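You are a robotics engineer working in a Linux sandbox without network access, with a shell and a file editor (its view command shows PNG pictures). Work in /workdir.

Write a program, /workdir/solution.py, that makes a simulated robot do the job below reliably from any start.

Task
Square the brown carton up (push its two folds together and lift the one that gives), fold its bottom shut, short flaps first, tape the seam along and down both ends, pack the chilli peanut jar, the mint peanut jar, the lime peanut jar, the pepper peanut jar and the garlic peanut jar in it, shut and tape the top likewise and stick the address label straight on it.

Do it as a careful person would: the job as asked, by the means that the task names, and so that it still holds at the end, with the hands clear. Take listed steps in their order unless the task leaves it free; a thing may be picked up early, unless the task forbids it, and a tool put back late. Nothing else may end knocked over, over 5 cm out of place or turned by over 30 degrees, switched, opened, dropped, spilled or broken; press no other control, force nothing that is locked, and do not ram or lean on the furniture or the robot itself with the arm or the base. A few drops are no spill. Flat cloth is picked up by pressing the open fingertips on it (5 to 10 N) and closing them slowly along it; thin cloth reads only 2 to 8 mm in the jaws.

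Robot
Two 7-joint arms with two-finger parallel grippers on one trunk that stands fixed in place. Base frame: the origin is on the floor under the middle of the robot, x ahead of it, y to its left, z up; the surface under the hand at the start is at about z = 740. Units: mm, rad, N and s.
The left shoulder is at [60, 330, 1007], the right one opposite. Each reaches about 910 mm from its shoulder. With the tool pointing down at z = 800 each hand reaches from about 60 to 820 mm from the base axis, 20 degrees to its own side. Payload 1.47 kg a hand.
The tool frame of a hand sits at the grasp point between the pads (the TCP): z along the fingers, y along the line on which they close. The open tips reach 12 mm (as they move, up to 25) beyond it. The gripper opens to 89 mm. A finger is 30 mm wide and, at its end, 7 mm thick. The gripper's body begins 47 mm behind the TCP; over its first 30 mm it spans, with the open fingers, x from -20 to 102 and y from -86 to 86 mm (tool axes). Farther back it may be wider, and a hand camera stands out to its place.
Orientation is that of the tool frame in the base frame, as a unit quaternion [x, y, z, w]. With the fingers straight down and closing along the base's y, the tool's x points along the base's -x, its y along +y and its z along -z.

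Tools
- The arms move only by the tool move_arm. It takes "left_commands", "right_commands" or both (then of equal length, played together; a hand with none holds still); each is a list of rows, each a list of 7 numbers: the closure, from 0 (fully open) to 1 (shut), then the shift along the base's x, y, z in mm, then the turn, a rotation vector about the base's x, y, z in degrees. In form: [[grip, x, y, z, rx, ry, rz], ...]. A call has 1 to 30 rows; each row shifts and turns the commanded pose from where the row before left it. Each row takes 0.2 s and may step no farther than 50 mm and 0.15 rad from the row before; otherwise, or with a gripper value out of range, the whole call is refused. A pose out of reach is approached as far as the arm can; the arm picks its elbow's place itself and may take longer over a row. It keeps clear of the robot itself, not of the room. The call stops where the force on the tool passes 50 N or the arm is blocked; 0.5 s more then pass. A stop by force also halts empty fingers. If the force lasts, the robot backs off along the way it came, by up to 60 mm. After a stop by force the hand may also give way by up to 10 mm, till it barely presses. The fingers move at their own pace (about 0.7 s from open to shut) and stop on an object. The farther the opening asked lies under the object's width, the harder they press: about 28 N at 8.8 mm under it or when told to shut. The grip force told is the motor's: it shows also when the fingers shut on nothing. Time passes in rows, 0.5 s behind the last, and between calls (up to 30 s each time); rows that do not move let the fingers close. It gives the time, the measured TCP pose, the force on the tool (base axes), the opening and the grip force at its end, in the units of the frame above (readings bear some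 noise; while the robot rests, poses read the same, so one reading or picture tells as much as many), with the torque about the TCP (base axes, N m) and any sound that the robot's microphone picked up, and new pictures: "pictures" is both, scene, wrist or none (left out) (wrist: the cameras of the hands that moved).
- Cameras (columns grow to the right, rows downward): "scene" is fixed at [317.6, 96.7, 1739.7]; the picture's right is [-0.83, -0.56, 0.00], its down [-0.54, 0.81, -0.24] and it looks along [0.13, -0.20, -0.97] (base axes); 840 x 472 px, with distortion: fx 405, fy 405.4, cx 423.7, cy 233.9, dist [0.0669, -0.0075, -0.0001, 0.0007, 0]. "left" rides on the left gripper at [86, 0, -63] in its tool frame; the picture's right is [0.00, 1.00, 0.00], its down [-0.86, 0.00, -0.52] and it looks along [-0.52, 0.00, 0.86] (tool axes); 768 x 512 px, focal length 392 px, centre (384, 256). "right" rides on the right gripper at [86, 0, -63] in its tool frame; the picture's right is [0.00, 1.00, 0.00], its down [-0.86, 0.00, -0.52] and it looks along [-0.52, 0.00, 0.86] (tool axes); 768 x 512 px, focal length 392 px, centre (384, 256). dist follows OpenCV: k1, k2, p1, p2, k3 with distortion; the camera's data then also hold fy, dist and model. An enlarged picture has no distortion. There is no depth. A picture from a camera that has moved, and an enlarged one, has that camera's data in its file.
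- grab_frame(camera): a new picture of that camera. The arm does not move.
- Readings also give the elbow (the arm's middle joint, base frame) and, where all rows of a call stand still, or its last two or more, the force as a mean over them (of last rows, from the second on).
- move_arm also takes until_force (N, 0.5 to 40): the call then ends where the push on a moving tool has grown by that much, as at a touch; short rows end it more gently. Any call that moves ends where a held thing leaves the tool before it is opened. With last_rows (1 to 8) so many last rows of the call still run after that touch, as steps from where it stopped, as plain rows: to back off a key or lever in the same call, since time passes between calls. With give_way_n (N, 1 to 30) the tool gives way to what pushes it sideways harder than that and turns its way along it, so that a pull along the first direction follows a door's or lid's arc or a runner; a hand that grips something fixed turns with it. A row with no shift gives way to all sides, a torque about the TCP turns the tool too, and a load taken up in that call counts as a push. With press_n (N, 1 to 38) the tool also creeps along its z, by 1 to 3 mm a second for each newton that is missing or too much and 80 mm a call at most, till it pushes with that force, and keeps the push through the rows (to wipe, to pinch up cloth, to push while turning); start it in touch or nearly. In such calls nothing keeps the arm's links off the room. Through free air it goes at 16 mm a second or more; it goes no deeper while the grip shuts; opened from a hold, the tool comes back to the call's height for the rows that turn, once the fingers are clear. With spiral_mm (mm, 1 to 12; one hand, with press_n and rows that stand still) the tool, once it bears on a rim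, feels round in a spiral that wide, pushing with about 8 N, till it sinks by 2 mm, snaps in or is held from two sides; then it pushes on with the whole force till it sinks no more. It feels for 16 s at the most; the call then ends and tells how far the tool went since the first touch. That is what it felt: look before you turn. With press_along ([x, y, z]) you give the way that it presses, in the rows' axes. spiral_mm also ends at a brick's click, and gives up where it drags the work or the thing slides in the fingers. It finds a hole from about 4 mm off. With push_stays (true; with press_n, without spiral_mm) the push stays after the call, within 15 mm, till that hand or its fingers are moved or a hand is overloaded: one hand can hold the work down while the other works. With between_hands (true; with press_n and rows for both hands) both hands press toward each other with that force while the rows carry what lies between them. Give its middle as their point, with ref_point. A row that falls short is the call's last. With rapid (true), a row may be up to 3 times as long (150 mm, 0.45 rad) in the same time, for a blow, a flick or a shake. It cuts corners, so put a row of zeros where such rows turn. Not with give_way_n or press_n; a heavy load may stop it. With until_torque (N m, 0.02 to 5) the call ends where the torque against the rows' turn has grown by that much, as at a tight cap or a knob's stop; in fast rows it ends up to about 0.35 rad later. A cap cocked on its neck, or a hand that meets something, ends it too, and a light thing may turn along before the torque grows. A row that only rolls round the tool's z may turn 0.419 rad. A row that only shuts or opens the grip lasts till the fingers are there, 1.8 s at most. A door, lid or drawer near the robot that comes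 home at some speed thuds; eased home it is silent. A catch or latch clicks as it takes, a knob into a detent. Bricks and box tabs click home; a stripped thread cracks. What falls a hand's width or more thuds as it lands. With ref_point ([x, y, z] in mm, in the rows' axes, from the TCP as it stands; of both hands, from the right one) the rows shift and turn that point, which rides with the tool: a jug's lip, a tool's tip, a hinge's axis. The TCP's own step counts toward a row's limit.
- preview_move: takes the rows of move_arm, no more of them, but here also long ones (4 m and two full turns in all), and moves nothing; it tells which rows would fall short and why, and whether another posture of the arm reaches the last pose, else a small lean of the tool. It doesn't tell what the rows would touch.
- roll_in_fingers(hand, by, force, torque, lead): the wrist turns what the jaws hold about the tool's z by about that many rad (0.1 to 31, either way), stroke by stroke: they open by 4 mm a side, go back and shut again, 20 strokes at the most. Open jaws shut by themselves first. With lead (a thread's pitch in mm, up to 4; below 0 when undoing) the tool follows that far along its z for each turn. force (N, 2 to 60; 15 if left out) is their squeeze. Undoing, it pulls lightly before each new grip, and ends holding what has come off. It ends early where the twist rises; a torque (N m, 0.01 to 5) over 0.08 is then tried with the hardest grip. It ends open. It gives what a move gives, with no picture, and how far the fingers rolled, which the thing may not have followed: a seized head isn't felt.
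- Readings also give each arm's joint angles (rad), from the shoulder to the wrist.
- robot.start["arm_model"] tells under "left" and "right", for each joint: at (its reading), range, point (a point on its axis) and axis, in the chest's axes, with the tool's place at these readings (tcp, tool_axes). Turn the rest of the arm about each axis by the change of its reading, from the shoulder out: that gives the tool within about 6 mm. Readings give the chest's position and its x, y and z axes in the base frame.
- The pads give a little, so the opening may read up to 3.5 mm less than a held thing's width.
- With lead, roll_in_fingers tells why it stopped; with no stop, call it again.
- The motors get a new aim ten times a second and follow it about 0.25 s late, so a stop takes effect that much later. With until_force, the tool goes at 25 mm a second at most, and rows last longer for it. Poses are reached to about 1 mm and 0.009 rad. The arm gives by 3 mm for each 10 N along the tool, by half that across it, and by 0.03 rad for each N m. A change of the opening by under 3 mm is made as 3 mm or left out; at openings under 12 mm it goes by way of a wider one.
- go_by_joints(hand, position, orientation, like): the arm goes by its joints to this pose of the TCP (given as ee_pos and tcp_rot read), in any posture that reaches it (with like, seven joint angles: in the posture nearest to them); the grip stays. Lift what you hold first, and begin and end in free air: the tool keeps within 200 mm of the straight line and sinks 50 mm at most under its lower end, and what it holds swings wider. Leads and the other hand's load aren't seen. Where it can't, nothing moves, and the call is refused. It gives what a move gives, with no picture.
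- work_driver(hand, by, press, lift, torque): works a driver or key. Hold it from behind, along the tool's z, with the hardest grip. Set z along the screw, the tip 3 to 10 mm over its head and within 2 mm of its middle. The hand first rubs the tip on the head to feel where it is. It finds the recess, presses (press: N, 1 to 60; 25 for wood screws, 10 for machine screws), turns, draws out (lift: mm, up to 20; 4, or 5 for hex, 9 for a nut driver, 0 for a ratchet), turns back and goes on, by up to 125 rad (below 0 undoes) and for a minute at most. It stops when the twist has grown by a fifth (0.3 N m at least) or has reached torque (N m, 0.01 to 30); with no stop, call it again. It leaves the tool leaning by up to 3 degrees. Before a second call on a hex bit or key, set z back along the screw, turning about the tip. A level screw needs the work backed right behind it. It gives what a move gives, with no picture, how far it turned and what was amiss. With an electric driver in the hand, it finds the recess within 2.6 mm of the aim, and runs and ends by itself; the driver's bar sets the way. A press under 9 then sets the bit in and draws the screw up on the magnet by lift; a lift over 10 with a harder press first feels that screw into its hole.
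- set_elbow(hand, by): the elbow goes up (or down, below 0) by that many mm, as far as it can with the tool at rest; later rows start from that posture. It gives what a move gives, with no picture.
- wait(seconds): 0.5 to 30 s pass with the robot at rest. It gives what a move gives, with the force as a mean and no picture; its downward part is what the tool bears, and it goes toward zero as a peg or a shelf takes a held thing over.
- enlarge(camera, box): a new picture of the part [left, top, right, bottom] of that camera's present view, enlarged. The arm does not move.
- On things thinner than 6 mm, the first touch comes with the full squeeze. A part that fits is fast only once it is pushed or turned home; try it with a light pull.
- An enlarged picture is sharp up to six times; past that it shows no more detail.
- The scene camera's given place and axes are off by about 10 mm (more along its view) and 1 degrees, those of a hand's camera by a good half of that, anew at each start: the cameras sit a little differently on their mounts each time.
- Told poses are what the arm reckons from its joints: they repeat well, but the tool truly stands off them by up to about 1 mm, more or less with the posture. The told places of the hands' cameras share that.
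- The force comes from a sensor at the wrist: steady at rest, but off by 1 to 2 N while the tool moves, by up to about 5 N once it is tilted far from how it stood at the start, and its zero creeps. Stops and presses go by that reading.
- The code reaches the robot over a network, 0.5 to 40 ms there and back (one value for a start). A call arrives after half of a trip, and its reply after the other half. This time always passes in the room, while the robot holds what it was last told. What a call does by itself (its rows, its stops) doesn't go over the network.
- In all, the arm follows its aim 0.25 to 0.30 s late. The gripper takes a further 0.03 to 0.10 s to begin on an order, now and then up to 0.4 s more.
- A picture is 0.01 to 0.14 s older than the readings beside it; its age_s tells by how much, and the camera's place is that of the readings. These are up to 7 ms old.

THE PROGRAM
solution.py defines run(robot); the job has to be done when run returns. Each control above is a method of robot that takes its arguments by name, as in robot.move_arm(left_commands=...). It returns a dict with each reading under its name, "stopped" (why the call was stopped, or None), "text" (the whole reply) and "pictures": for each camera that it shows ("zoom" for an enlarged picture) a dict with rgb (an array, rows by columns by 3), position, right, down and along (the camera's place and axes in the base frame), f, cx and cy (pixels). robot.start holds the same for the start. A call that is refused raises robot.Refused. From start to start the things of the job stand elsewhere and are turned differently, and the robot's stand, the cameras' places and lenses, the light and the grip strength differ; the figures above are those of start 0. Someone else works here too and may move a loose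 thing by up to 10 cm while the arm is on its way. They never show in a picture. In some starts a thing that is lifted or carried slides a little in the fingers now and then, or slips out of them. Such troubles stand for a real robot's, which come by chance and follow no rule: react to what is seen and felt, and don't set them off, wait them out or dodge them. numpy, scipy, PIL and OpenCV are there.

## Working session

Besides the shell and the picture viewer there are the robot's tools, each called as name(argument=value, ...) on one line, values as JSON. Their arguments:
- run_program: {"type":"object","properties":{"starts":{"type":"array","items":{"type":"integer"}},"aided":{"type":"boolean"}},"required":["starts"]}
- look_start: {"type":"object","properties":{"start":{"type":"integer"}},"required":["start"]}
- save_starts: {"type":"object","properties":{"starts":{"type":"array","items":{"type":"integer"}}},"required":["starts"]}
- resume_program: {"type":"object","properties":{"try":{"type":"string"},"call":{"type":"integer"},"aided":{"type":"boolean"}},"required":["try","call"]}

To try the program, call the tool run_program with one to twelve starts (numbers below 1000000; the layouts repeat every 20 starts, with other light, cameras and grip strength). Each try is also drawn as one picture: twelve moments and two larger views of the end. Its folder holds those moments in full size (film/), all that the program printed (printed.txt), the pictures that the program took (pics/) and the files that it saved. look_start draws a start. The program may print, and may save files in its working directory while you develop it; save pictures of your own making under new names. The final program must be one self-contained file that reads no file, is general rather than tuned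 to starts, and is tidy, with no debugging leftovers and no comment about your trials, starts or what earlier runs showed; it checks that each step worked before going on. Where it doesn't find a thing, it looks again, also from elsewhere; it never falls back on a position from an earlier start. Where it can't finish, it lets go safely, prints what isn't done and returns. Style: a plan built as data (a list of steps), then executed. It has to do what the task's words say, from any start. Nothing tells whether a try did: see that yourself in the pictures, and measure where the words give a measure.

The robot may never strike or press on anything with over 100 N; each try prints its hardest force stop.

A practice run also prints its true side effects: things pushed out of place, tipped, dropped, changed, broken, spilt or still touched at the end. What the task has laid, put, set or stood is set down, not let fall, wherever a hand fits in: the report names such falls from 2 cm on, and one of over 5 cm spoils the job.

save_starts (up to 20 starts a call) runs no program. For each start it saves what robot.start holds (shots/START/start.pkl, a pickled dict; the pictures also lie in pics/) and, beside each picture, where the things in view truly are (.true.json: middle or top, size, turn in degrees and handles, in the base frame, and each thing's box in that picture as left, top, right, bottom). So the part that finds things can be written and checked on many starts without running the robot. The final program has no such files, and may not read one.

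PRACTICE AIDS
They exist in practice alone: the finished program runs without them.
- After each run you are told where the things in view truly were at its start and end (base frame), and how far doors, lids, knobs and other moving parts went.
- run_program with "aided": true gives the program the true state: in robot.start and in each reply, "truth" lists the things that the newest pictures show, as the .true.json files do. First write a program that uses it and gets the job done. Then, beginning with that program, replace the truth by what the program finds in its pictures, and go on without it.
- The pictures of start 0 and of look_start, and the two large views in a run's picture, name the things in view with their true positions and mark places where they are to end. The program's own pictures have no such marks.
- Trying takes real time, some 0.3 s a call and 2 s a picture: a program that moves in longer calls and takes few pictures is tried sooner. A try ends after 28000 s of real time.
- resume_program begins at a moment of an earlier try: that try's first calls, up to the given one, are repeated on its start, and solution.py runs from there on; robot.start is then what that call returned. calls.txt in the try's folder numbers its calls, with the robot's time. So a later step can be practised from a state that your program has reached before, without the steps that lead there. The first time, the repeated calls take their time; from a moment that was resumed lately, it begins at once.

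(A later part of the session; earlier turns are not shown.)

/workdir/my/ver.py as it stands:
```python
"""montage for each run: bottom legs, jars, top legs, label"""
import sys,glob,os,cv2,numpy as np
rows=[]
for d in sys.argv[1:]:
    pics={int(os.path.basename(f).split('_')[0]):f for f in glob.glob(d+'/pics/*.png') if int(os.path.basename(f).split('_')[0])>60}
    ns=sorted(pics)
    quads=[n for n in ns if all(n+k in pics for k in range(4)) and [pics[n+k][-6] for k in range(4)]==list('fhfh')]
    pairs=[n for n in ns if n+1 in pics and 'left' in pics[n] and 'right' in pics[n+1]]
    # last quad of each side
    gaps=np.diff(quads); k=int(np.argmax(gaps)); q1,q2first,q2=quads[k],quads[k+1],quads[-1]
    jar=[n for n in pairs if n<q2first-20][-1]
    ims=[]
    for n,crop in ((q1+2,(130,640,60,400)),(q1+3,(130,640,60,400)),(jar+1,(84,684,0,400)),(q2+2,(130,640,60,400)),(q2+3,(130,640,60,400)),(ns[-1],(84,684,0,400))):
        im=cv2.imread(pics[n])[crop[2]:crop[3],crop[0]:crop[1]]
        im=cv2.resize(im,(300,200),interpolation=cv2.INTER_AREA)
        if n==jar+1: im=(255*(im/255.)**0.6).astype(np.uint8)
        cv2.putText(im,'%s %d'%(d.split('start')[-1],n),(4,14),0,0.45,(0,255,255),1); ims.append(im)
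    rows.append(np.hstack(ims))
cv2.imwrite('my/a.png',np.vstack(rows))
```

run_program(starts=[150,151,152,153,154,155,161,163,164,165])

```text
start 150: the program ran to its end; ended at 1461 s after 700 calls; force stops 0; side effects: none; picture: runs/134_start150/film.png
truly, at the start (base frame, mm): brown carton middle [477.0, -149.0, 742.0], turned -65.0 degrees; chilli peanut jar middle [372.0, 175.0, 788.0], turned -103.0 degrees; brown carton inside top [436.0, -168.0, 838.0], turned -65.0 degrees; mint peanut jar middle [411.0, 80.0, 788.0], turned -94.0 degrees; lime peanut jar middle [464.0, 168.0, 788.0], turned -85.0 degrees; pepper peanut jar middle [503.0, 73.0, 788.0], turned -103.0 degrees; garlic peanut jar middle [555.0, 161.0, 788.0], turned -94.0 degrees; address label middle [694.0, 107.0, 815.0], turned -114.0 degrees; brown carton left bottom flap middle [382.0, -170.0, 749.0], turned to 0.0 degrees (shut 90.0, open 0.0); brown carton front bottom flap middle [387.0, -190.0, 742.0], turned to 0.0 degrees (shut 90.0, open 0.0); brown carton left wall middle [469.0, -131.0, 749.0], turned to 2.0 degrees (shut 90.0, open 0.0); brown carton left top flap middle [555.0, -91.0, 749.0], turned to 0.0 degrees (shut 90.0, open 0.0); brown carton back bottom flap middle [467.0, -363.0, 752.0], turned to 0.0 degrees (shut 90.0, open 0.0); brown carton front top flap middle [567.0, -107.0, 742.0], turned to 0.0 degrees (shut 90.0, open 0.0); brown carton back wall middle [556.0, -321.0, 752.0], turned to 178.0 degrees (shut 90.0, open 0.0); brown carton back top flap middle [646.0, -280.0, 752.0], turned to 0.0 degrees (shut 90.0, open 0.0)
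truly, at the end (base frame, mm): brown carton middle [452.0, -220.0, 792.0], turned 137.0 degrees; address label middle [485.0, -179.0, 845.0], turned -133.0 degrees; brown carton front top flap middle [485.0, -184.0, 843.0], turned to 90.2 degrees (shut 90.0, open 0.0); brown carton left top flap middle [565.0, -195.0, 839.0], turned to 89.9 degrees (shut 90.0, open 0.0); brown carton back top flap middle [547.0, -109.0, 843.0], turned to 90.2 degrees (shut 90.0, open 0.0); brown carton right top flap middle [467.0, -99.0, 839.0], turned to 89.9 degrees (shut 90.0, open 0.0); brown carton right wall middle [430.0, -67.0, 792.0], turned to 88.0 degrees (shut 90.0, open 0.0); brown carton left wall middle [601.0, -226.0, 792.0], turned to 88.0 degrees (shut 90.0, open 0.0); brown carton back wall middle [579.0, -74.0, 792.0], turned to 92.0 degrees (shut 90.0, open 0.0); jar board middle [460.0, 122.0, 745.0], turned -94.0 degrees; label feeder middle [718.0, 97.0, 777.0], turned -114.0 degrees; leaflet middle [831.0, -231.0, 873.0], turned -85.0 degrees; red tape gun middle [502.0, -549.0, 769.0], turned -7.0 degrees
truly, parts that move: brown carton left bottom flap turns from 90 (shut) to 0 (open) degrees: 0 at the start, -0.3 to 90 on the way, 89.8 at the end; brown carton front bottom flap turns from 90 (shut) to 0 (open) degrees: 0 at the start, -5.9 to 90.3 on the way, 90 at the end; brown carton left wall turns from 90 (shut) to 0 (open) degrees: 2 at the start, 2 to 128.3 on the way, 88 at the end; brown carton left top flap turns from 90 (shut) to 0 (open) degrees: 0 at the start, -0.7 to 90.9 on the way, 89.9 at the end; brown carton back bottom flap turns from 90 (shut) to 0 (open) degrees: 0 at the start, -5.5 to 90.3 on the way, 90 at the end; brown carton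 front top flap turns from 90 (shut) to 0 (open) degrees: 0 at the start, -0.5 to 90.3 on the way, 90.2 at the end; brown carton back wall turns from 90 (shut) to 0 (open) degrees: 178 at the start, 51.7 to 178 on the way, 92 at the end; brown carton back top flap turns from 90 (shut) to 0 (open) degrees: 0 at the start, -0.1 to 90.3 on the way, 90.2 at the end
Trying again: the fold does not rise.
Trying again: the tape gun has slipped out of the fingers.
Trying again: the tape gun has slipped out of the fingers.
Trying again: the tape gun has slipped out of the fingers.
The carton is packed, taped and labelled.

start 151: the program ran to its end; ended at 815 s after 441 calls; force stops 0; side effects: none; picture: runs/134_start151/film.png
truly, at the start (base frame, mm): brown carton middle [483.0, -135.0, 742.0], turned -77.0 degrees; chilli peanut jar middle [364.0, 183.0, 788.0], turned -106.0 degrees; brown carton inside top [439.0, -145.0, 838.0], turned -77.0 degrees; mint peanut jar middle [399.0, 86.0, 788.0], turned -97.0 degrees; lime peanut jar middle [456.0, 172.0, 788.0], turned -88.0 degrees; pepper peanut jar middle [490.0, 75.0, 788.0], turned -106.0 degrees; garlic peanut jar middle [547.0, 160.0, 788.0], turned -97.0 degrees; address label middle [702.0, 68.0, 815.0], turned -87.0 degrees; jar board middle [450.0, 126.0, 745.0], turned -97.0 degrees; brown carton left bottom flap middle [386.0, -137.0, 749.0], turned to 0.0 degrees (shut 90.0, open 0.0); brown carton front bottom flap middle [387.0, -157.0, 742.0], turned to 0.0 degrees (shut 90.0, open 0.0); brown carton left wall middle [479.0, -116.0, 749.0], turned to 2.0 degrees (shut 90.0, open 0.0); brown carton left top flap middle [571.0, -95.0, 749.0], turned to 0.0 degrees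 (shut 90.0, open 0.0); brown carton front top flap middle [579.0, -114.0, 742.0], turned to 0.0 degrees (shut 90.0, open 0.0); brown carton back bottom flap middle [428.0, -342.0, 752.0], turned to 0.0 degrees (shut 90.0, open 0.0); brown carton back wall middle [525.0, -321.0, 752.0], turned to 178.0 degrees (shut 90.0, open 0.0)
truly, at the end (base frame, mm): brown carton middle [448.0, -222.0, 792.0], turned 137.0 degrees; address label middle [481.0, -181.0, 845.0], turned -133.0 degrees; brown carton front top flap middle [481.0, -186.0, 843.0], turned to 90.2 degrees (shut 90.0, open 0.0); brown carton left top flap middle [561.0, -196.0, 839.0], turned to 89.9 degrees (shut 90.0, open 0.0); brown carton back top flap middle [543.0, -111.0, 843.0], turned to 90.2 degrees (shut 90.0, open 0.0); brown carton right top flap middle [462.0, -101.0, 839.0], turned to 89.9 degrees (shut 90.0, open 0.0); brown carton right wall middle [426.0, -69.0, 792.0], turned to 88.1 degrees (shut 90.0, open 0.0); brown carton left wall middle [598.0, -228.0, 792.0], turned to 88.1 degrees (shut 90.0, open 0.0); brown carton back wall middle [575.0, -75.0, 792.0], turned to 91.9 degrees (shut 90.0, open 0.0); jar board middle [450.0, 126.0, 745.0], turned -97.0 degrees; label feeder middle [728.0, 69.0, 777.0], turned -87.0 degrees; red tape gun middle [480.0, -539.0, 769.0], turned 1.0 degrees; leaflet middle [883.0, -246.0, 873.0], turned -93.0 degrees
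truly, parts that move: brown carton left bottom flap turns from 90 (shut) to 0 (open) degrees: 0 at the start, -0.1 to 90 on the way, 89.8 at the end; brown carton front bottom flap turns from 90 (shut) to 0 (open) degrees: 0 at the start, -5.5 to 90.3 on the way, 90 at the end; brown carton left wall turns from 90 (shut) to 0 (open) degrees: 2 at the start, 2 to 128.1 on the way, 88.1 at the end; brown carton left top flap turns from 90 (shut) to 0 (open) degrees: 0 at the start, -0.5 to 91 on the way, 89.9 at the end; brown carton front top flap turns from 90 (shut) to 0 (open) degrees: 0 at the start, 0 to 90.3 on the way, 90.2 at the end; brown carton back bottom flap turns from 90 (shut) to 0 (open) degrees: 0 at the start, -4.9 to 90.3 on the way, 90 at the end; brown carton back wall turns from 90 (shut) to 0 (open) degrees: 178 at the start, 51.9 to 178 on the way, 91.9 at the end; brown carton back top flap turns from 90 (shut) to 0 (open) degrees: 0 at the start, 0 to 90.3 on the way, 90.2 at the end
The carton is packed, taped and labelled.

start 152: the program ran to its end; ended at 800 s after 436 calls; force stops 0; side effects: none; picture: runs/134_start152/film.png
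truly, at the start (base frame, mm): brown carton middle [493.0, -118.0, 742.0], turned -90.0 degrees; chilli peanut jar middle [362.0, 178.0, 788.0], turned -101.0 degrees; brown carton inside top [448.0, -118.0, 838.0], turned -90.0 degrees; mint peanut jar middle [404.0, 84.0, 788.0], turned -92.0 degrees; lime peanut jar middle [454.0, 174.0, 788.0], turned -83.0 degrees; pepper peanut jar middle [496.0, 80.0, 788.0], turned -101.0 degrees; garlic peanut jar middle [546.0, 170.0, 788.0], turned -92.0 degrees; address label middle [699.0, 108.0, 815.0], turned -58.0 degrees; brown carton left bottom flap middle [398.0, -98.0, 749.0], turned to 0.0 degrees (shut 90.0, open 0.0); brown carton front bottom flap middle [394.0, -118.0, 742.0], turned to 0.0 degrees (shut 90.0, open 0.0); brown carton left wall middle [493.0, -98.0, 749.0], turned to 2.0 degrees (shut 90.0, open 0.0); jar board middle [452.0, 128.0, 745.0], turned -92.0 degrees; brown carton left top flap middle [587.0, -98.0, 749.0], turned to 0.0 degrees (shut 90.0, open 0.0); brown carton back bottom flap middle [394.0, -308.0, 752.0], turned to 0.0 degrees (shut 90.0, open 0.0); brown carton front top flap middle [591.0, -118.0, 742.0], turned to 0.0 degrees (shut 90.0, open 0.0); brown carton back wall middle [492.0, -308.0, 752.0], turned to 178.0 degrees (shut 90.0, open 0.0)
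truly, at the end (base frame, mm): brown carton middle [447.0, -222.0, 792.0], turned 137.0 degrees; address label middle [481.0, -182.0, 845.0], turned -132.0 degrees; brown carton front top flap middle [480.0, -187.0, 843.0], turned to 90.2 degrees (shut 90.0, open 0.0); brown carton left top flap middle [560.0, -198.0, 839.0], turned to 89.9 degrees (shut 90.0, open 0.0); brown carton back top flap middle [542.0, -112.0, 843.0], turned to 90.2 degrees (shut 90.0, open 0.0); brown carton right top flap middle [462.0, -102.0, 839.0], turned to 89.9 degrees (shut 90.0, open 0.0); brown carton right wall middle [426.0, -70.0, 792.0], turned to 88.0 degrees (shut 90.0, open 0.0); brown carton left wall middle [596.0, -229.0, 792.0], turned to 88.0 degrees (shut 90.0, open 0.0); brown carton back wall middle [575.0, -77.0, 792.0], turned to 92.0 degrees (shut 90.0, open 0.0); jar board middle [452.0, 128.0, 745.0], turned -92.0 degrees; label feeder middle [721.0, 121.0, 777.0], turned -58.0 degrees; leaflet middle [836.0, -256.0, 873.0], turned -95.0 degrees; red tape gun middle [479.0, -528.0, 769.0], turned -6.0 degrees
truly, parts that move: brown carton left bottom flap turns from 90 (shut) to 0 (open) degrees: 0 at the start, 0 to 90 on the way, 89.8 at the end; brown carton front bottom flap turns from 90 (shut) to 0 (open) degrees: 0 at the start, -5.7 to 90.3 on the way, 90 at the end; brown carton left wall turns from 90 (shut) to 0 (open) degrees: 2 at the start, 2 to 128.3 on the way, 88 at the end; brown carton left top flap turns from 90 (shut) to 0 (open) degrees: 0 at the start, -0.3 to 91.3 on the way, 89.9 at the end; brown carton back bottom flap turns from 90 (shut) to 0 (open) degrees: 0 at the start, -5.2 to 90.3 on the way, 90 at the end; brown carton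 front top flap turns from 90 (shut) to 0 (open) degrees: 0 at the start, -0.1 to 90.3 on the way, 90.2 at the end; brown carton back wall turns from 90 (shut) to 0 (open) degrees: 178 at the start, 51.7 to 178 on the way, 92 at the end; brown carton back top flap turns from 90 (shut) to 0 (open) degrees: 0 at the start, 0 to 90.3 on the way, 90.2 at the end
The carton is packed, taped and labelled.

start 153: the program ran to its end; ended at 827 s after 442 calls; force stops 0; side effects: none; picture: runs/134_start153/film.png
truly, at the start (base frame, mm): brown carton middle [463.0, -138.0, 742.0], turned -101.0 degrees; chilli peanut jar middle [377.0, 159.0, 788.0], turned -96.0 degrees; brown carton inside top [419.0, -130.0, 838.0], turned -101.0 degrees; mint peanut jar middle [428.0, 70.0, 788.0], turned -87.0 degrees; lime peanut jar middle [469.0, 164.0, 788.0], turned -78.0 degrees; pepper peanut jar middle [520.0, 75.0, 788.0], turned -96.0 degrees; garlic peanut jar middle [561.0, 169.0, 788.0], turned -87.0 degrees; address label middle [669.0, 78.0, 815.0], turned -81.0 degrees; brown carton left wall middle [466.0, -118.0, 749.0], turned to 2.0 degrees (shut 90.0, open 0.0); brown carton left bottom flap middle [373.0, -100.0, 749.0], turned to 0.0 degrees (shut 90.0, open 0.0); brown carton front bottom flap middle [366.0, -119.0, 742.0], turned to 0.0 degrees (shut 90.0, open 0.0); brown carton left top flap middle [560.0, -136.0, 749.0], turned to 0.0 degrees (shut 90.0, open 0.0); brown carton back wall middle [427.0, -325.0, 752.0], turned to 178.0 degrees (shut 90.0, open 0.0); brown carton front top flap middle [560.0, -157.0, 742.0], turned to 0.0 degrees (shut 90.0, open 0.0); brown carton back bottom flap middle [330.0, -306.0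, 752.0], turned to 0.0 degrees (shut 90.0, open 0.0); brown carton back top flap middle [524.0, -343.0, 752.0], turned to 0.0 degrees (shut 90.0, open 0.0)
truly, at the end (base frame, mm): brown carton middle [445.0, -223.0, 792.0], turned 137.0 degrees; address label middle [479.0, -181.0, 845.0], turned -133.0 degrees; brown carton front top flap middle [478.0, -188.0, 843.0], turned to 90.1 degrees (shut 90.0, open 0.0); brown carton left top flap middle [558.0, -198.0, 839.0], turned to 89.9 degrees (shut 90.0, open 0.0); brown carton back top flap middle [540.0, -112.0, 843.0], turned to 90.1 degrees (shut 90.0, open 0.0); brown carton right top flap middle [460.0, -102.0, 839.0], turned to 89.9 degrees (shut 90.0, open 0.0); brown carton right wall middle [424.0, -70.0, 792.0], turned to 88.0 degrees (shut 90.0, open 0.0); brown carton left wall middle [595.0, -230.0, 792.0], turned to 88.0 degrees (shut 90.0, open 0.0); brown carton back wall middle [573.0, -77.0, 792.0], turned to 92.0 degrees (shut 90.0, open 0.0); jar board middle [471.0, 118.0, 745.0], turned -87.0 degrees; label feeder middle [694.0, 83.0, 777.0], turned -81.0 degrees; leaflet middle [829.0, -255.0, 873.0], turned -98.0 degrees; red tape gun middle [457.0, -520.0, 769.0], turned 0.0 degrees
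truly, parts that move: brown carton left wall turns from 90 (shut) to 0 (open) degrees: 2 at the start, 2 to 128.4 on the way, 88 at the end; brown carton left bottom flap turns from 90 (shut) to 0 (open) degrees: 0 at the start, -0.2 to 90 on the way, 89.8 at the end; brown carton front bottom flap turns from 90 (shut) to 0 (open) degrees: 0 at the start, -4.6 to 90.3 on the way, 90 at the end; brown carton left top flap turns from 90 (shut) to 0 (open) degrees: 0 at the start, -0.2 to 91.2 on the way, 89.9 at the end; brown carton back wall turns from 90 (shut) to 0 (open) degrees: 178 at the start, 51.6 to 178 on the way, 92 at the end; brown carton front top flap turns from 90 (shut) to 0 (open) degrees: 0 at the start, 0 to 90.3 on the way, 90.1 at the end; brown carton back bottom flap turns from 90 (shut) to 0 (open) degrees: 0 at the start, -4.2 to 90.3 on the way, 90 at the end; brown carton back top flap turns from 90 (shut) to 0 (open) degrees: 0 at the start, 0 to 90.3 on the way, 90.1 at the end
The carton is packed, taped and labelled.

start 154: the program ran to its end; ended at 907 s after 481 calls; force stops 0; side effects: none; picture: runs/134_start154/film.png
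truly, at the start (base frame, mm): brown carton middle [452.0, -151.0, 742.0], turned -76.0 degrees; chilli peanut jar middle [343.0, 166.0, 788.0], turned -99.0 degrees; brown carton inside top [409.0, -161.0, 838.0], turned -76.0 degrees; mint peanut jar middle [389.0, 74.0, 788.0], turned -90.0 degrees; lime peanut jar middle [435.0, 166.0, 788.0], turned -81.0 degrees; pepper peanut jar middle [481.0, 74.0, 788.0], turned -99.0 degrees; garlic peanut jar middle [527.0, 166.0, 788.0], turned -90.0 degrees; address label middle [695.0, 72.0, 815.0], turned -90.0 degrees; jar board middle [435.0, 120.0, 745.0], turned -90.0 degrees; brown carton left bottom flap middle [355.0, -153.0, 749.0], turned to 0.0 degrees (shut 90.0, open 0.0); brown carton front bottom flap middle [356.0, -174.0, 742.0], turned to 0.0 degrees (shut 90.0, open 0.0); brown carton left wall middle [448.0, -131.0, 749.0], turned to 2.0 degrees (shut 90.0, open 0.0); brown carton left top flap middle [540.0, -109.0, 749.0], turned to 0.0 degrees (shut 90.0, open 0.0); brown carton front top flap middle [549.0, -128.0, 742.0], turned to 0.0 degrees (shut 90.0, open 0.0); brown carton back bottom flap middle [401.0, -358.0, 752.0], turned to 0.0 degrees (shut 90.0, open 0.0); brown carton back wall middle [497.0, -335.0, 752.0], turned to 178.0 degrees (shut 90.0, open 0.0)
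truly, at the end (base frame, mm): brown carton middle [444.0, -222.0, 792.0], turned 135.0 degrees; address label middle [478.0, -180.0, 845.0], turned -135.0 degrees; brown carton front top flap middle [478.0, -187.0, 843.0], turned to 90.2 degrees (shut 90.0, open 0.0); brown carton left top flap middle [557.0, -200.0, 839.0], turned to 89.9 degrees (shut 90.0, open 0.0); brown carton back top flap middle [542.0, -114.0, 843.0], turned to 90.2 degrees (shut 90.0, open 0.0); brown carton right top flap middle [462.0, -101.0, 839.0], turned to 89.9 degrees (shut 90.0, open 0.0); brown carton right wall middle [427.0, -68.0, 792.0], turned to 88.0 degrees (shut 90.0, open 0.0); brown carton left wall middle [593.0, -232.0, 792.0], turned to 88.0 degrees (shut 90.0, open 0.0); brown carton back wall middle [575.0, -79.0, 792.0], turned to 92.0 degrees (shut 90.0, open 0.0); jar board middle [435.0, 120.0, 745.0], turned -90.0 degrees; label feeder middle [721.0, 72.0, 777.0], turned -90.0 degrees; leaflet middle [856.0, -216.0, 873.0], turned -90.0 degrees; red tape gun middle [481.0, -539.0, 769.0], turned 0.0 degrees
truly, parts that move: brown carton left bottom flap turns from 90 (shut) to 0 (open) degrees: 0 at the start, -0.5 to 90 on the way, 89.8 at the end; brown carton front bottom flap turns from 90 (shut) to 0 (open) degrees: 0 at the start, -5.7 to 90.3 on the way, 90 at the end; brown carton left wall turns from 90 (shut) to 0 (open) degrees: 2 at the start, 2 to 127.8 on the way, 88 at the end; brown carton left top flap turns from 90 (shut) to 0 (open) degrees: 0 at the start, -0.5 to 91 on the way, 89.9 at the end; brown carton front top flap turns from 90 (shut) to 0 (open) degrees: 0 at the start, -0.7 to 90.3 on the way, 90.2 at the end; brown carton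 back bottom flap turns from 90 (shut) to 0 (open) degrees: 0 at the start, -5.1 to 90.3 on the way, 90 at the end; brown carton back wall turns from 90 (shut) to 0 (open) degrees: 178 at the start, 52.2 to 178 on the way, 92 at the end; brown carton back top flap turns from 90 (shut) to 0 (open) degrees: 0 at the start, 0 to 90.3 on the way, 90.2 at the end
Trying again: the tape gun has slipped out of the fingers.
The carton is packed, taped and labelled.

start 155: the program ran to its end; ended at 831 s after 451 calls; force stops 0; side effects: none; picture: runs/134_start155/film.png
truly, at the start (base frame, mm): brown carton middle [475.0, -125.0, 742.0], turned -90.0 degrees; chilli peanut jar middle [373.0, 166.0, 788.0], turned -99.0 degrees; brown carton inside top [430.0, -125.0, 838.0], turned -90.0 degrees; mint peanut jar middle [419.0, 74.0, 788.0], turned -90.0 degrees; lime peanut jar middle [465.0, 166.0, 788.0], turned -81.0 degrees; pepper peanut jar middle [511.0, 74.0, 788.0], turned -99.0 degrees; garlic peanut jar middle [557.0, 166.0, 788.0], turned -90.0 degrees; address label middle [669.0, 85.0, 815.0], turned -90.0 degrees; brown carton left wall middle [475.0, -105.0, 749.0], turned to 2.0 degrees (shut 90.0, open 0.0); brown carton left bottom flap middle [380.0, -105.0, 749.0], turned to 0.0 degrees (shut 90.0, open 0.0); brown carton front bottom flap middle [376.0, -125.0, 742.0], turned to 0.0 degrees (shut 90.0, open 0.0); brown carton left top flap middle [570.0, -105.0, 749.0], turned to 0.0 degrees (shut 90.0, open 0.0); brown carton back wall middle [475.0, -315.0, 752.0], turned to 178.0 degrees (shut 90.0, open 0.0); brown carton front top flap middle [574.0, -125.0, 742.0], turned to 0.0 degrees (shut 90.0, open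 0.0); brown carton back bottom flap middle [376.0, -315.0, 752.0], turned to 0.0 degrees (shut 90.0, open 0.0); brown carton back top flap middle [574.0, -315.0, 752.0], turned to 0.0 degrees (shut 90.0, open 0.0)
truly, at the end (base frame, mm): brown carton middle [445.0, -222.0, 792.0], turned 136.0 degrees; address label middle [478.0, -182.0, 845.0], turned -134.0 degrees; brown carton front top flap middle [478.0, -187.0, 843.0], turned to 90.1 degrees (shut 90.0, open 0.0); brown carton left top flap middle [558.0, -199.0, 839.0], turned to 89.9 degrees (shut 90.0, open 0.0); brown carton back top flap middle [540.0, -113.0, 843.0], turned to 90.1 degrees (shut 90.0, open 0.0); brown carton right top flap middle [460.0, -102.0, 839.0], turned to 89.9 degrees (shut 90.0, open 0.0); brown carton right wall middle [425.0, -69.0, 792.0], turned to 88.0 degrees (shut 90.0, open 0.0); brown carton left wall middle [594.0, -231.0, 792.0], turned to 88.0 degrees (shut 90.0, open 0.0); brown carton back wall middle [574.0, -78.0, 792.0], turned to 92.0 degrees (shut 90.0, open 0.0); jar board middle [465.0, 120.0, 745.0], turned -90.0 degrees; label feeder middle [695.0, 85.0, 777.0], turned -90.0 degrees; leaflet middle [845.0, -220.0, 873.0], turned -90.0 degrees; red tape gun middle [504.0, -536.0, 769.0], turned 0.0 degrees
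truly, parts that move: brown carton left wall turns from 90 (shut) to 0 (open) degrees: 2 at the start, 2 to 128.3 on the way, 88 at the end; brown carton left bottom flap turns from 90 (shut) to 0 (open) degrees: 0 at the start, -0.5 to 90 on the way, 89.8 at the end; brown carton front bottom flap turns from 90 (shut) to 0 (open) degrees: 0 at the start, -5.8 to 90.3 on the way, 90 at the end; brown carton left top flap turns from 90 (shut) to 0 (open) degrees: 0 at the start, -0.4 to 90.9 on the way, 89.9 at the end; brown carton back wall turns from 90 (shut) to 0 (open) degrees: 178 at the start, 51.7 to 178 on the way, 92 at the end; brown carton front top flap turns from 90 (shut) to 0 (open) degrees: 0 at the start, -0.1 to 90.3 on the way, 90.1 at the end; brown carton back bottom flap turns from 90 (shut) to 0 (open) degrees: 0 at the start, -5.1 to 90.3 on the way, 90 at the end; brown carton back top flap turns from 90 (shut) to 0 (open) degrees: 0 at the start, 0 to 90.3 on the way, 90.1 at the end
Trying again: the lime jar has slipped out of the fingers.
The carton is packed, taped and labelled.

start 161: the program ran to its end; ended at 818 s after 446 calls; force stops 0; side effects: none; picture: runs/134_start161/film.png
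truly, at the start (base frame, mm): brown carton middle [506.0, -117.0, 742.0], turned -86.0 degrees; chilli peanut jar middle [387.0, 189.0, 788.0], turned -108.0 degrees; brown carton inside top [462.0, -119.0, 838.0], turned -86.0 degrees; mint peanut jar middle [418.0, 91.0, 788.0], turned -99.0 degrees; lime peanut jar middle [478.0, 175.0, 788.0], turned -90.0 degrees; pepper peanut jar middle [509.0, 77.0, 788.0], turned -108.0 degrees; garlic peanut jar middle [569.0, 161.0, 788.0], turned -99.0 degrees; address label middle [690.0, 71.0, 815.0], turned -91.0 degrees; brown carton left bottom flap middle [410.0, -103.0, 749.0], turned to 0.0 degrees (shut 90.0, open 0.0); brown carton front bottom flap middle [408.0, -123.0, 742.0], turned to 0.0 degrees (shut 90.0, open 0.0); brown carton left wall middle [505.0, -97.0, 749.0], turned to 2.0 degrees (shut 90.0, open 0.0); brown carton back bottom flap middle [420.0, -312.0, 752.0], turned to 0.0 degrees (shut 90.0, open 0.0); brown carton left top flap middle [600.0, -90.0, 749.0], turned to 0.0 degrees (shut 90.0, open 0.0); jar board middle [471.0, 129.0, 745.0], turned -99.0 degrees; brown carton front top flap middle [605.0, -110.0, 742.0], turned to 0.0 degrees (shut 90.0, open 0.0); brown carton back wall middle [519.0, -306.0, 752.0], turned to 178.0 degrees (shut 90.0, open 0.0)
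truly, at the end (base frame, mm): brown carton middle [449.0, -221.0, 792.0], turned 137.0 degrees; address label middle [482.0, -179.0, 845.0], turned -133.0 degrees; brown carton front top flap middle [482.0, -185.0, 843.0], turned to 90.1 degrees (shut 90.0, open 0.0); brown carton left top flap middle [562.0, -196.0, 839.0], turned to 89.9 degrees (shut 90.0, open 0.0); brown carton back top flap middle [543.0, -110.0, 843.0], turned to 90.2 degrees (shut 90.0, open 0.0); brown carton right top flap middle [463.0, -100.0, 839.0], turned to 89.9 degrees (shut 90.0, open 0.0); brown carton right wall middle [427.0, -68.0, 792.0], turned to 88.0 degrees (shut 90.0, open 0.0); brown carton left wall middle [598.0, -227.0, 792.0], turned to 88.0 degrees (shut 90.0, open 0.0); brown carton back wall middle [576.0, -75.0, 792.0], turned to 92.0 degrees (shut 90.0, open 0.0); jar board middle [471.0, 129.0, 745.0], turned -99.0 degrees; label feeder middle [716.0, 70.0, 777.0], turned -91.0 degrees; leaflet middle [873.0, -242.0, 873.0], turned -95.0 degrees; red tape gun middle [478.0, -541.0, 769.0], turned -6.0 degrees
truly, parts that move: brown carton left bottom flap turns from 90 (shut) to 0 (open) degrees: 0 at the start, -0.1 to 90 on the way, 89.8 at the end; brown carton front bottom flap turns from 90 (shut) to 0 (open) degrees: 0 at the start, -6.1 to 90.3 on the way, 90 at the end; brown carton left wall turns from 90 (shut) to 0 (open) degrees: 2 at the start, 2 to 128.1 on the way, 88 at the end; brown carton back bottom flap turns from 90 (shut) to 0 (open) degrees: 0 at the start, -5.5 to 90.3 on the way, 90 at the end; brown carton left top flap turns from 90 (shut) to 0 (open) degrees: 0 at the start, 0 to 90.6 on the way, 89.9 at the end; brown carton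 front top flap turns from 90 (shut) to 0 (open) degrees: 0 at the start, -0.8 to 90.3 on the way, 90.1 at the end; brown carton back wall turns from 90 (shut) to 0 (open) degrees: 178 at the start, 51.9 to 178 on the way, 92 at the end; brown carton back top flap turns from 90 (shut) to 0 (open) degrees: 0 at the start, 0 to 90.3 on the way, 90.2 at the end
The carton is packed, taped and labelled.

start 163: the program ran to its end; ended at 825 s after 445 calls; force stops 0; side effects: none; picture: runs/134_start163/film.png
truly, at the start (base frame, mm): brown carton middle [448.0, -147.0, 742.0], turned -100.0 degrees; chilli peanut jar middle [373.0, 166.0, 788.0], turned -99.0 degrees; brown carton inside top [404.0, -139.0, 838.0], turned -100.0 degrees; mint peanut jar middle [419.0, 74.0, 788.0], turned -90.0 degrees; lime peanut jar middle [465.0, 166.0, 788.0], turned -81.0 degrees; pepper peanut jar middle [511.0, 74.0, 788.0], turned -99.0 degrees; garlic peanut jar middle [557.0, 166.0, 788.0], turned -90.0 degrees; address label middle [683.0, 87.0, 815.0], turned -87.0 degrees; brown carton left bottom flap middle [358.0, -110.0, 749.0], turned to 0.0 degrees (shut 90.0, open 0.0); brown carton front bottom flap middle [351.0, -129.0, 742.0], turned to 0.0 degrees (shut 90.0, open 0.0); brown carton left wall middle [452.0, -127.0, 749.0], turned to 2.0 degrees (shut 90.0, open 0.0); jar board middle [465.0, 120.0, 745.0], turned -90.0 degrees; brown carton back bottom flap middle [317.0, -316.0, 752.0], turned to 0.0 degrees (shut 90.0, open 0.0); brown carton back wall middle [414.0, -333.0, 752.0], turned to 178.0 degrees (shut 90.0, open 0.0); brown carton left top flap middle [545.0, -144.0, 749.0], turned to 0.0 degrees (shut 90.0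, open 0.0); brown carton front top flap middle [545.0, -164.0, 742.0], turned to 0.0 degrees (shut 90.0, open 0.0)
truly, at the end (base frame, mm): brown carton middle [446.0, -221.0, 792.0], turned 136.0 degrees; address label middle [480.0, -179.0, 845.0], turned -134.0 degrees; brown carton front top flap middle [480.0, -186.0, 843.0], turned to 90.1 degrees (shut 90.0, open 0.0); brown carton left top flap middle [559.0, -197.0, 839.0], turned to 89.9 degrees (shut 90.0, open 0.0); brown carton back top flap middle [542.0, -111.0, 843.0], turned to 90.1 degrees (shut 90.0, open 0.0); brown carton right top flap middle [462.0, -100.0, 839.0], turned to 89.9 degrees (shut 90.0, open 0.0); brown carton right wall middle [426.0, -68.0, 792.0], turned to 88.0 degrees (shut 90.0, open 0.0); brown carton left wall middle [595.0, -229.0, 792.0], turned to 88.0 degrees (shut 90.0, open 0.0); brown carton back wall middle [575.0, -77.0, 792.0], turned to 92.0 degrees (shut 90.0, open 0.0); jar board middle [465.0, 120.0, 745.0], turned -90.0 degrees; label feeder middle [709.0, 89.0, 777.0], turned -87.0 degrees; leaflet middle [833.0, -225.0, 873.0], turned -88.0 degrees; red tape gun middle [494.0, -545.0, 769.0], turned -14.0 degrees
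truly, parts that move: brown carton left bottom flap turns from 90 (shut) to 0 (open) degrees: 0 at the start, -0.1 to 90 on the way, 89.8 at the end; brown carton front bottom flap turns from 90 (shut) to 0 (open) degrees: 0 at the start, -11.2 to 90.3 on the way, 90 at the end; brown carton left wall turns from 90 (shut) to 0 (open) degrees: 2 at the start, 2 to 128.5 on the way, 88 at the end; brown carton back bottom flap turns from 90 (shut) to 0 (open) degrees: 0 at the start, -11.3 to 90.3 on the way, 90 at the end; brown carton back wall turns from 90 (shut) to 0 (open) degrees: 178 at the start, 51.5 to 178 on the way, 92 at the end; brown carton left top flap turns from 90 (shut) to 0 (open) degrees: 0 at the start, 0 to 90.5 on the way, 89.9 at the end; brown carton front top flap turns from 90 (shut) to 0 (open) degrees: 0 at the start, -0.2 to 90.3 on the way, 90.1 at the end; brown carton back top flap turns from 90 (shut) to 0 (open) degrees: 0 at the start, 0 to 90.3 on the way, 90.1 at the end
The carton is packed, taped and labelled.

start 164: the program ran to its end; ended at 812 s after 449 calls; force stops 0; side effects: none; picture: runs/134_start164/film.png
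truly, at the start (base frame, mm): brown carton middle [490.0, -135.0, 742.0], turned -79.0 degrees; chilli peanut jar middle [373.0, 177.0, 788.0], turned -105.0 degrees; brown carton inside top [446.0, -144.0, 838.0], turned -79.0 degrees; mint peanut jar middle [409.0, 81.0, 788.0], turned -96.0 degrees; lime peanut jar middle [464.0, 168.0, 788.0], turned -87.0 degrees; pepper peanut jar middle [501.0, 72.0, 788.0], turned -105.0 degrees; garlic peanut jar middle [556.0, 159.0, 788.0], turned -96.0 degrees; address label middle [681.0, 124.0, 815.0], turned -91.0 degrees; brown carton left wall middle [486.0, -116.0, 749.0], turned to 2.0 degrees (shut 90.0, open 0.0); brown carton left bottom flap middle [393.0, -133.0, 749.0], turned to 0.0 degrees (shut 90.0, open 0.0); brown carton front bottom flap middle [393.0, -154.0, 742.0], turned to 0.0 degrees (shut 90.0, open 0.0); brown carton left top flap middle [579.0, -98.0, 749.0], turned to 0.0 degrees (shut 90.0, open 0.0); brown carton front top flap middle [587.0, -117.0, 742.0], turned to 0.0 degrees (shut 90.0, open 0.0); brown carton back wall middle [525.0, -322.0, 752.0], turned to 178.0 degrees (shut 90.0, open 0.0); brown carton back bottom flap middle [428.0, -340.0, 752.0], turned to 0.0 degrees (shut 90.0, open 0.0); jar board middle [459.0, 122.0, 745.0], turned -96.0 degrees
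truly, at the end (base frame, mm): brown carton middle [446.0, -221.0, 792.0], turned 136.0 degrees; address label middle [478.0, -181.0, 845.0], turned -134.0 degrees; brown carton front top flap middle [479.0, -186.0, 843.0], turned to 90.2 degrees (shut 90.0, open 0.0); brown carton left top flap middle [559.0, -198.0, 839.0], turned to 89.9 degrees (shut 90.0, open 0.0); brown carton back top flap middle [542.0, -112.0, 843.0], turned to 90.2 degrees (shut 90.0, open 0.0); brown carton right top flap middle [462.0, -100.0, 839.0], turned to 89.9 degrees (shut 90.0, open 0.0); brown carton right wall middle [426.0, -68.0, 792.0], turned to 88.0 degrees (shut 90.0, open 0.0); brown carton left wall middle [595.0, -230.0, 792.0], turned to 88.0 degrees (shut 90.0, open 0.0); brown carton back wall middle [575.0, -77.0, 792.0], turned to 92.0 degrees (shut 90.0, open 0.0); jar board middle [459.0, 122.0, 745.0], turned -96.0 degrees; label feeder middle [707.0, 123.0, 777.0], turned -91.0 degrees; red tape gun middle [492.0, -514.0, 769.0], turned -22.0 degrees; leaflet middle [863.0, -219.0, 873.0], turned -83.0 degrees
truly, parts that move: brown carton left wall turns from 90 (shut) to 0 (open) degrees: 2 at the start, 2 to 127.9 on the way, 88 at the end; brown carton left bottom flap turns from 90 (shut) to 0 (open) degrees: 0 at the start, -0.1 to 90 on the way, 89.8 at the end; brown carton front bottom flap turns from 90 (shut) to 0 (open) degrees: 0 at the start, -3.5 to 90.3 on the way, 90 at the end; brown carton left top flap turns from 90 (shut) to 0 (open) degrees: 0 at the start, -0.6 to 91.3 on the way, 89.9 at the end; brown carton front top flap turns from 90 (shut) to 0 (open) degrees: 0 at the start, -0.3 to 90.3 on the way, 90.2 at the end; brown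 carton back wall turns from 90 (shut) to 0 (open) degrees: 178 at the start, 52.1 to 178 on the way, 92 at the end; brown carton back bottom flap turns from 90 (shut) to 0 (open) degrees: 0 at the start, -3.6 to 90.3 on the way, 90 at the end; brown carton back top flap turns from 90 (shut) to 0 (open) degrees: 0 at the start, 0 to 90.3 on the way, 90.2 at the end
Trying again: something is in the way of the fingers.
The carton is packed, taped and labelled.

start 165: the program ran to its end; ended at 935 s after 504 calls; force stops 0; side effects: none; picture: runs/134_start165/film.png
truly, at the start (base frame, mm): chilli peanut jar middle [363.0, 168.0, 788.0], turned -98.0 degrees; brown carton inside top [462.0, -153.0, 838.0], turned -85.0 degrees; mint peanut jar middle [411.0, 77.0, 788.0], turned -89.0 degrees; lime peanut jar middle [455.0, 171.0, 788.0], turned -80.0 degrees; pepper peanut jar middle [503.0, 80.0, 788.0], turned -98.0 degrees; garlic peanut jar middle [547.0, 173.0, 788.0], turned -89.0 degrees; address label middle [696.0, 90.0, 815.0], turned -98.0 degrees; jar board middle [456.0, 125.0, 745.0], turned -89.0 degrees; brown carton left bottom flap middle [410.0, -137.0, 749.0], turned to 0.0 degrees (shut 90.0, open 0.0); brown carton front bottom flap middle [408.0, -158.0, 742.0], turned to 0.0 degrees (shut 90.0, open 0.0); brown carton left wall middle [505.0, -129.0, 749.0], turned to 2.0 degrees (shut 90.0, open 0.0); label feeder middle [722.0, 86.0, 777.0], turned -98.0 degrees; brown carton left top flap middle [599.0, -121.0, 749.0], turned to 0.0 degrees (shut 90.0, open 0.0); brown carton back bottom flap middle [424.0, -347.0, 752.0], turned to 0.0 degrees (shut 90.0, open 0.0); brown carton front top flap middle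 [605.0, -141.0, 742.0], turned to 0.0 degrees (shut 90.0, open 0.0)
truly, at the end (base frame, mm): brown carton middle [447.0, -219.0, 792.0], turned 136.0 degrees; address label middle [480.0, -179.0, 845.0], turned -134.0 degrees; brown carton front top flap middle [481.0, -184.0, 843.0], turned to 90.1 degrees (shut 90.0, open 0.0); brown carton left top flap middle [561.0, -196.0, 839.0], turned to 89.9 degrees (shut 90.0, open 0.0); brown carton back top flap middle [544.0, -110.0, 843.0], turned to 90.1 degrees (shut 90.0, open 0.0); brown carton right top flap middle [464.0, -98.0, 839.0], turned to 89.9 degrees (shut 90.0, open 0.0); brown carton right wall middle [428.0, -66.0, 792.0], turned to 88.0 degrees (shut 90.0, open 0.0); brown carton left wall middle [596.0, -228.0, 792.0], turned to 88.0 degrees (shut 90.0, open 0.0); brown carton back wall middle [577.0, -75.0, 792.0], turned to 92.0 degrees (shut 90.0, open 0.0); jar board middle [456.0, 125.0, 745.0], turned -89.0 degrees; label feeder middle [722.0, 86.0, 777.0], turned -98.0 degrees; leaflet middle [826.0, -260.0, 873.0], turned -101.0 degrees; red tape gun middle [470.0, -528.0, 769.0], turned 5.0 degrees
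truly, parts that move: brown carton left bottom flap turns from 90 (shut) to 0 (open) degrees: 0 at the start, 0 to 90 on the way, 89.8 at the end; brown carton front bottom flap turns from 90 (shut) to 0 (open) degrees: 0 at the start, -10.5 to 90.3 on the way, 90 at the end; brown carton left wall turns from 90 (shut) to 0 (open) degrees: 2 at the start, 2 to 127.9 on the way, 88 at the end; brown carton left top flap turns from 90 (shut) to 0 (open) degrees: 0 at the start, -0.4 to 92 on the way, 89.9 at the end; brown carton back bottom flap turns from 90 (shut) to 0 (open) degrees: 0 at the start, -10.3 to 90.3 on the way, 90 at the end; brown carton front top flap turns from 90 (shut) to 0 (open) degrees: 0 at the start, -1 to 90.3 on the way, 90.1 at the end; brown carton back wall turns from 90 (shut) to 0 (open) degrees: 178 at the start, 52.1 to 178 on the way, 92 at the end; brown carton back top flap turns from 90 (shut) to 0 (open) degrees: 0 at the start, 0 to 90.3 on the way, 90.1 at the end
Trying again: the pepper jar has slipped out of the fingers.
The carton is packed, taped and labelled.
```

```bash
cd /workdir; python3 my/ver.py runs/134_start15{0,1,2,3,4}; cp my/a.png my/b.png; python3 my/ver.py runs/134_start{155,161,163,164,165}
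```

```text
(no output)
```

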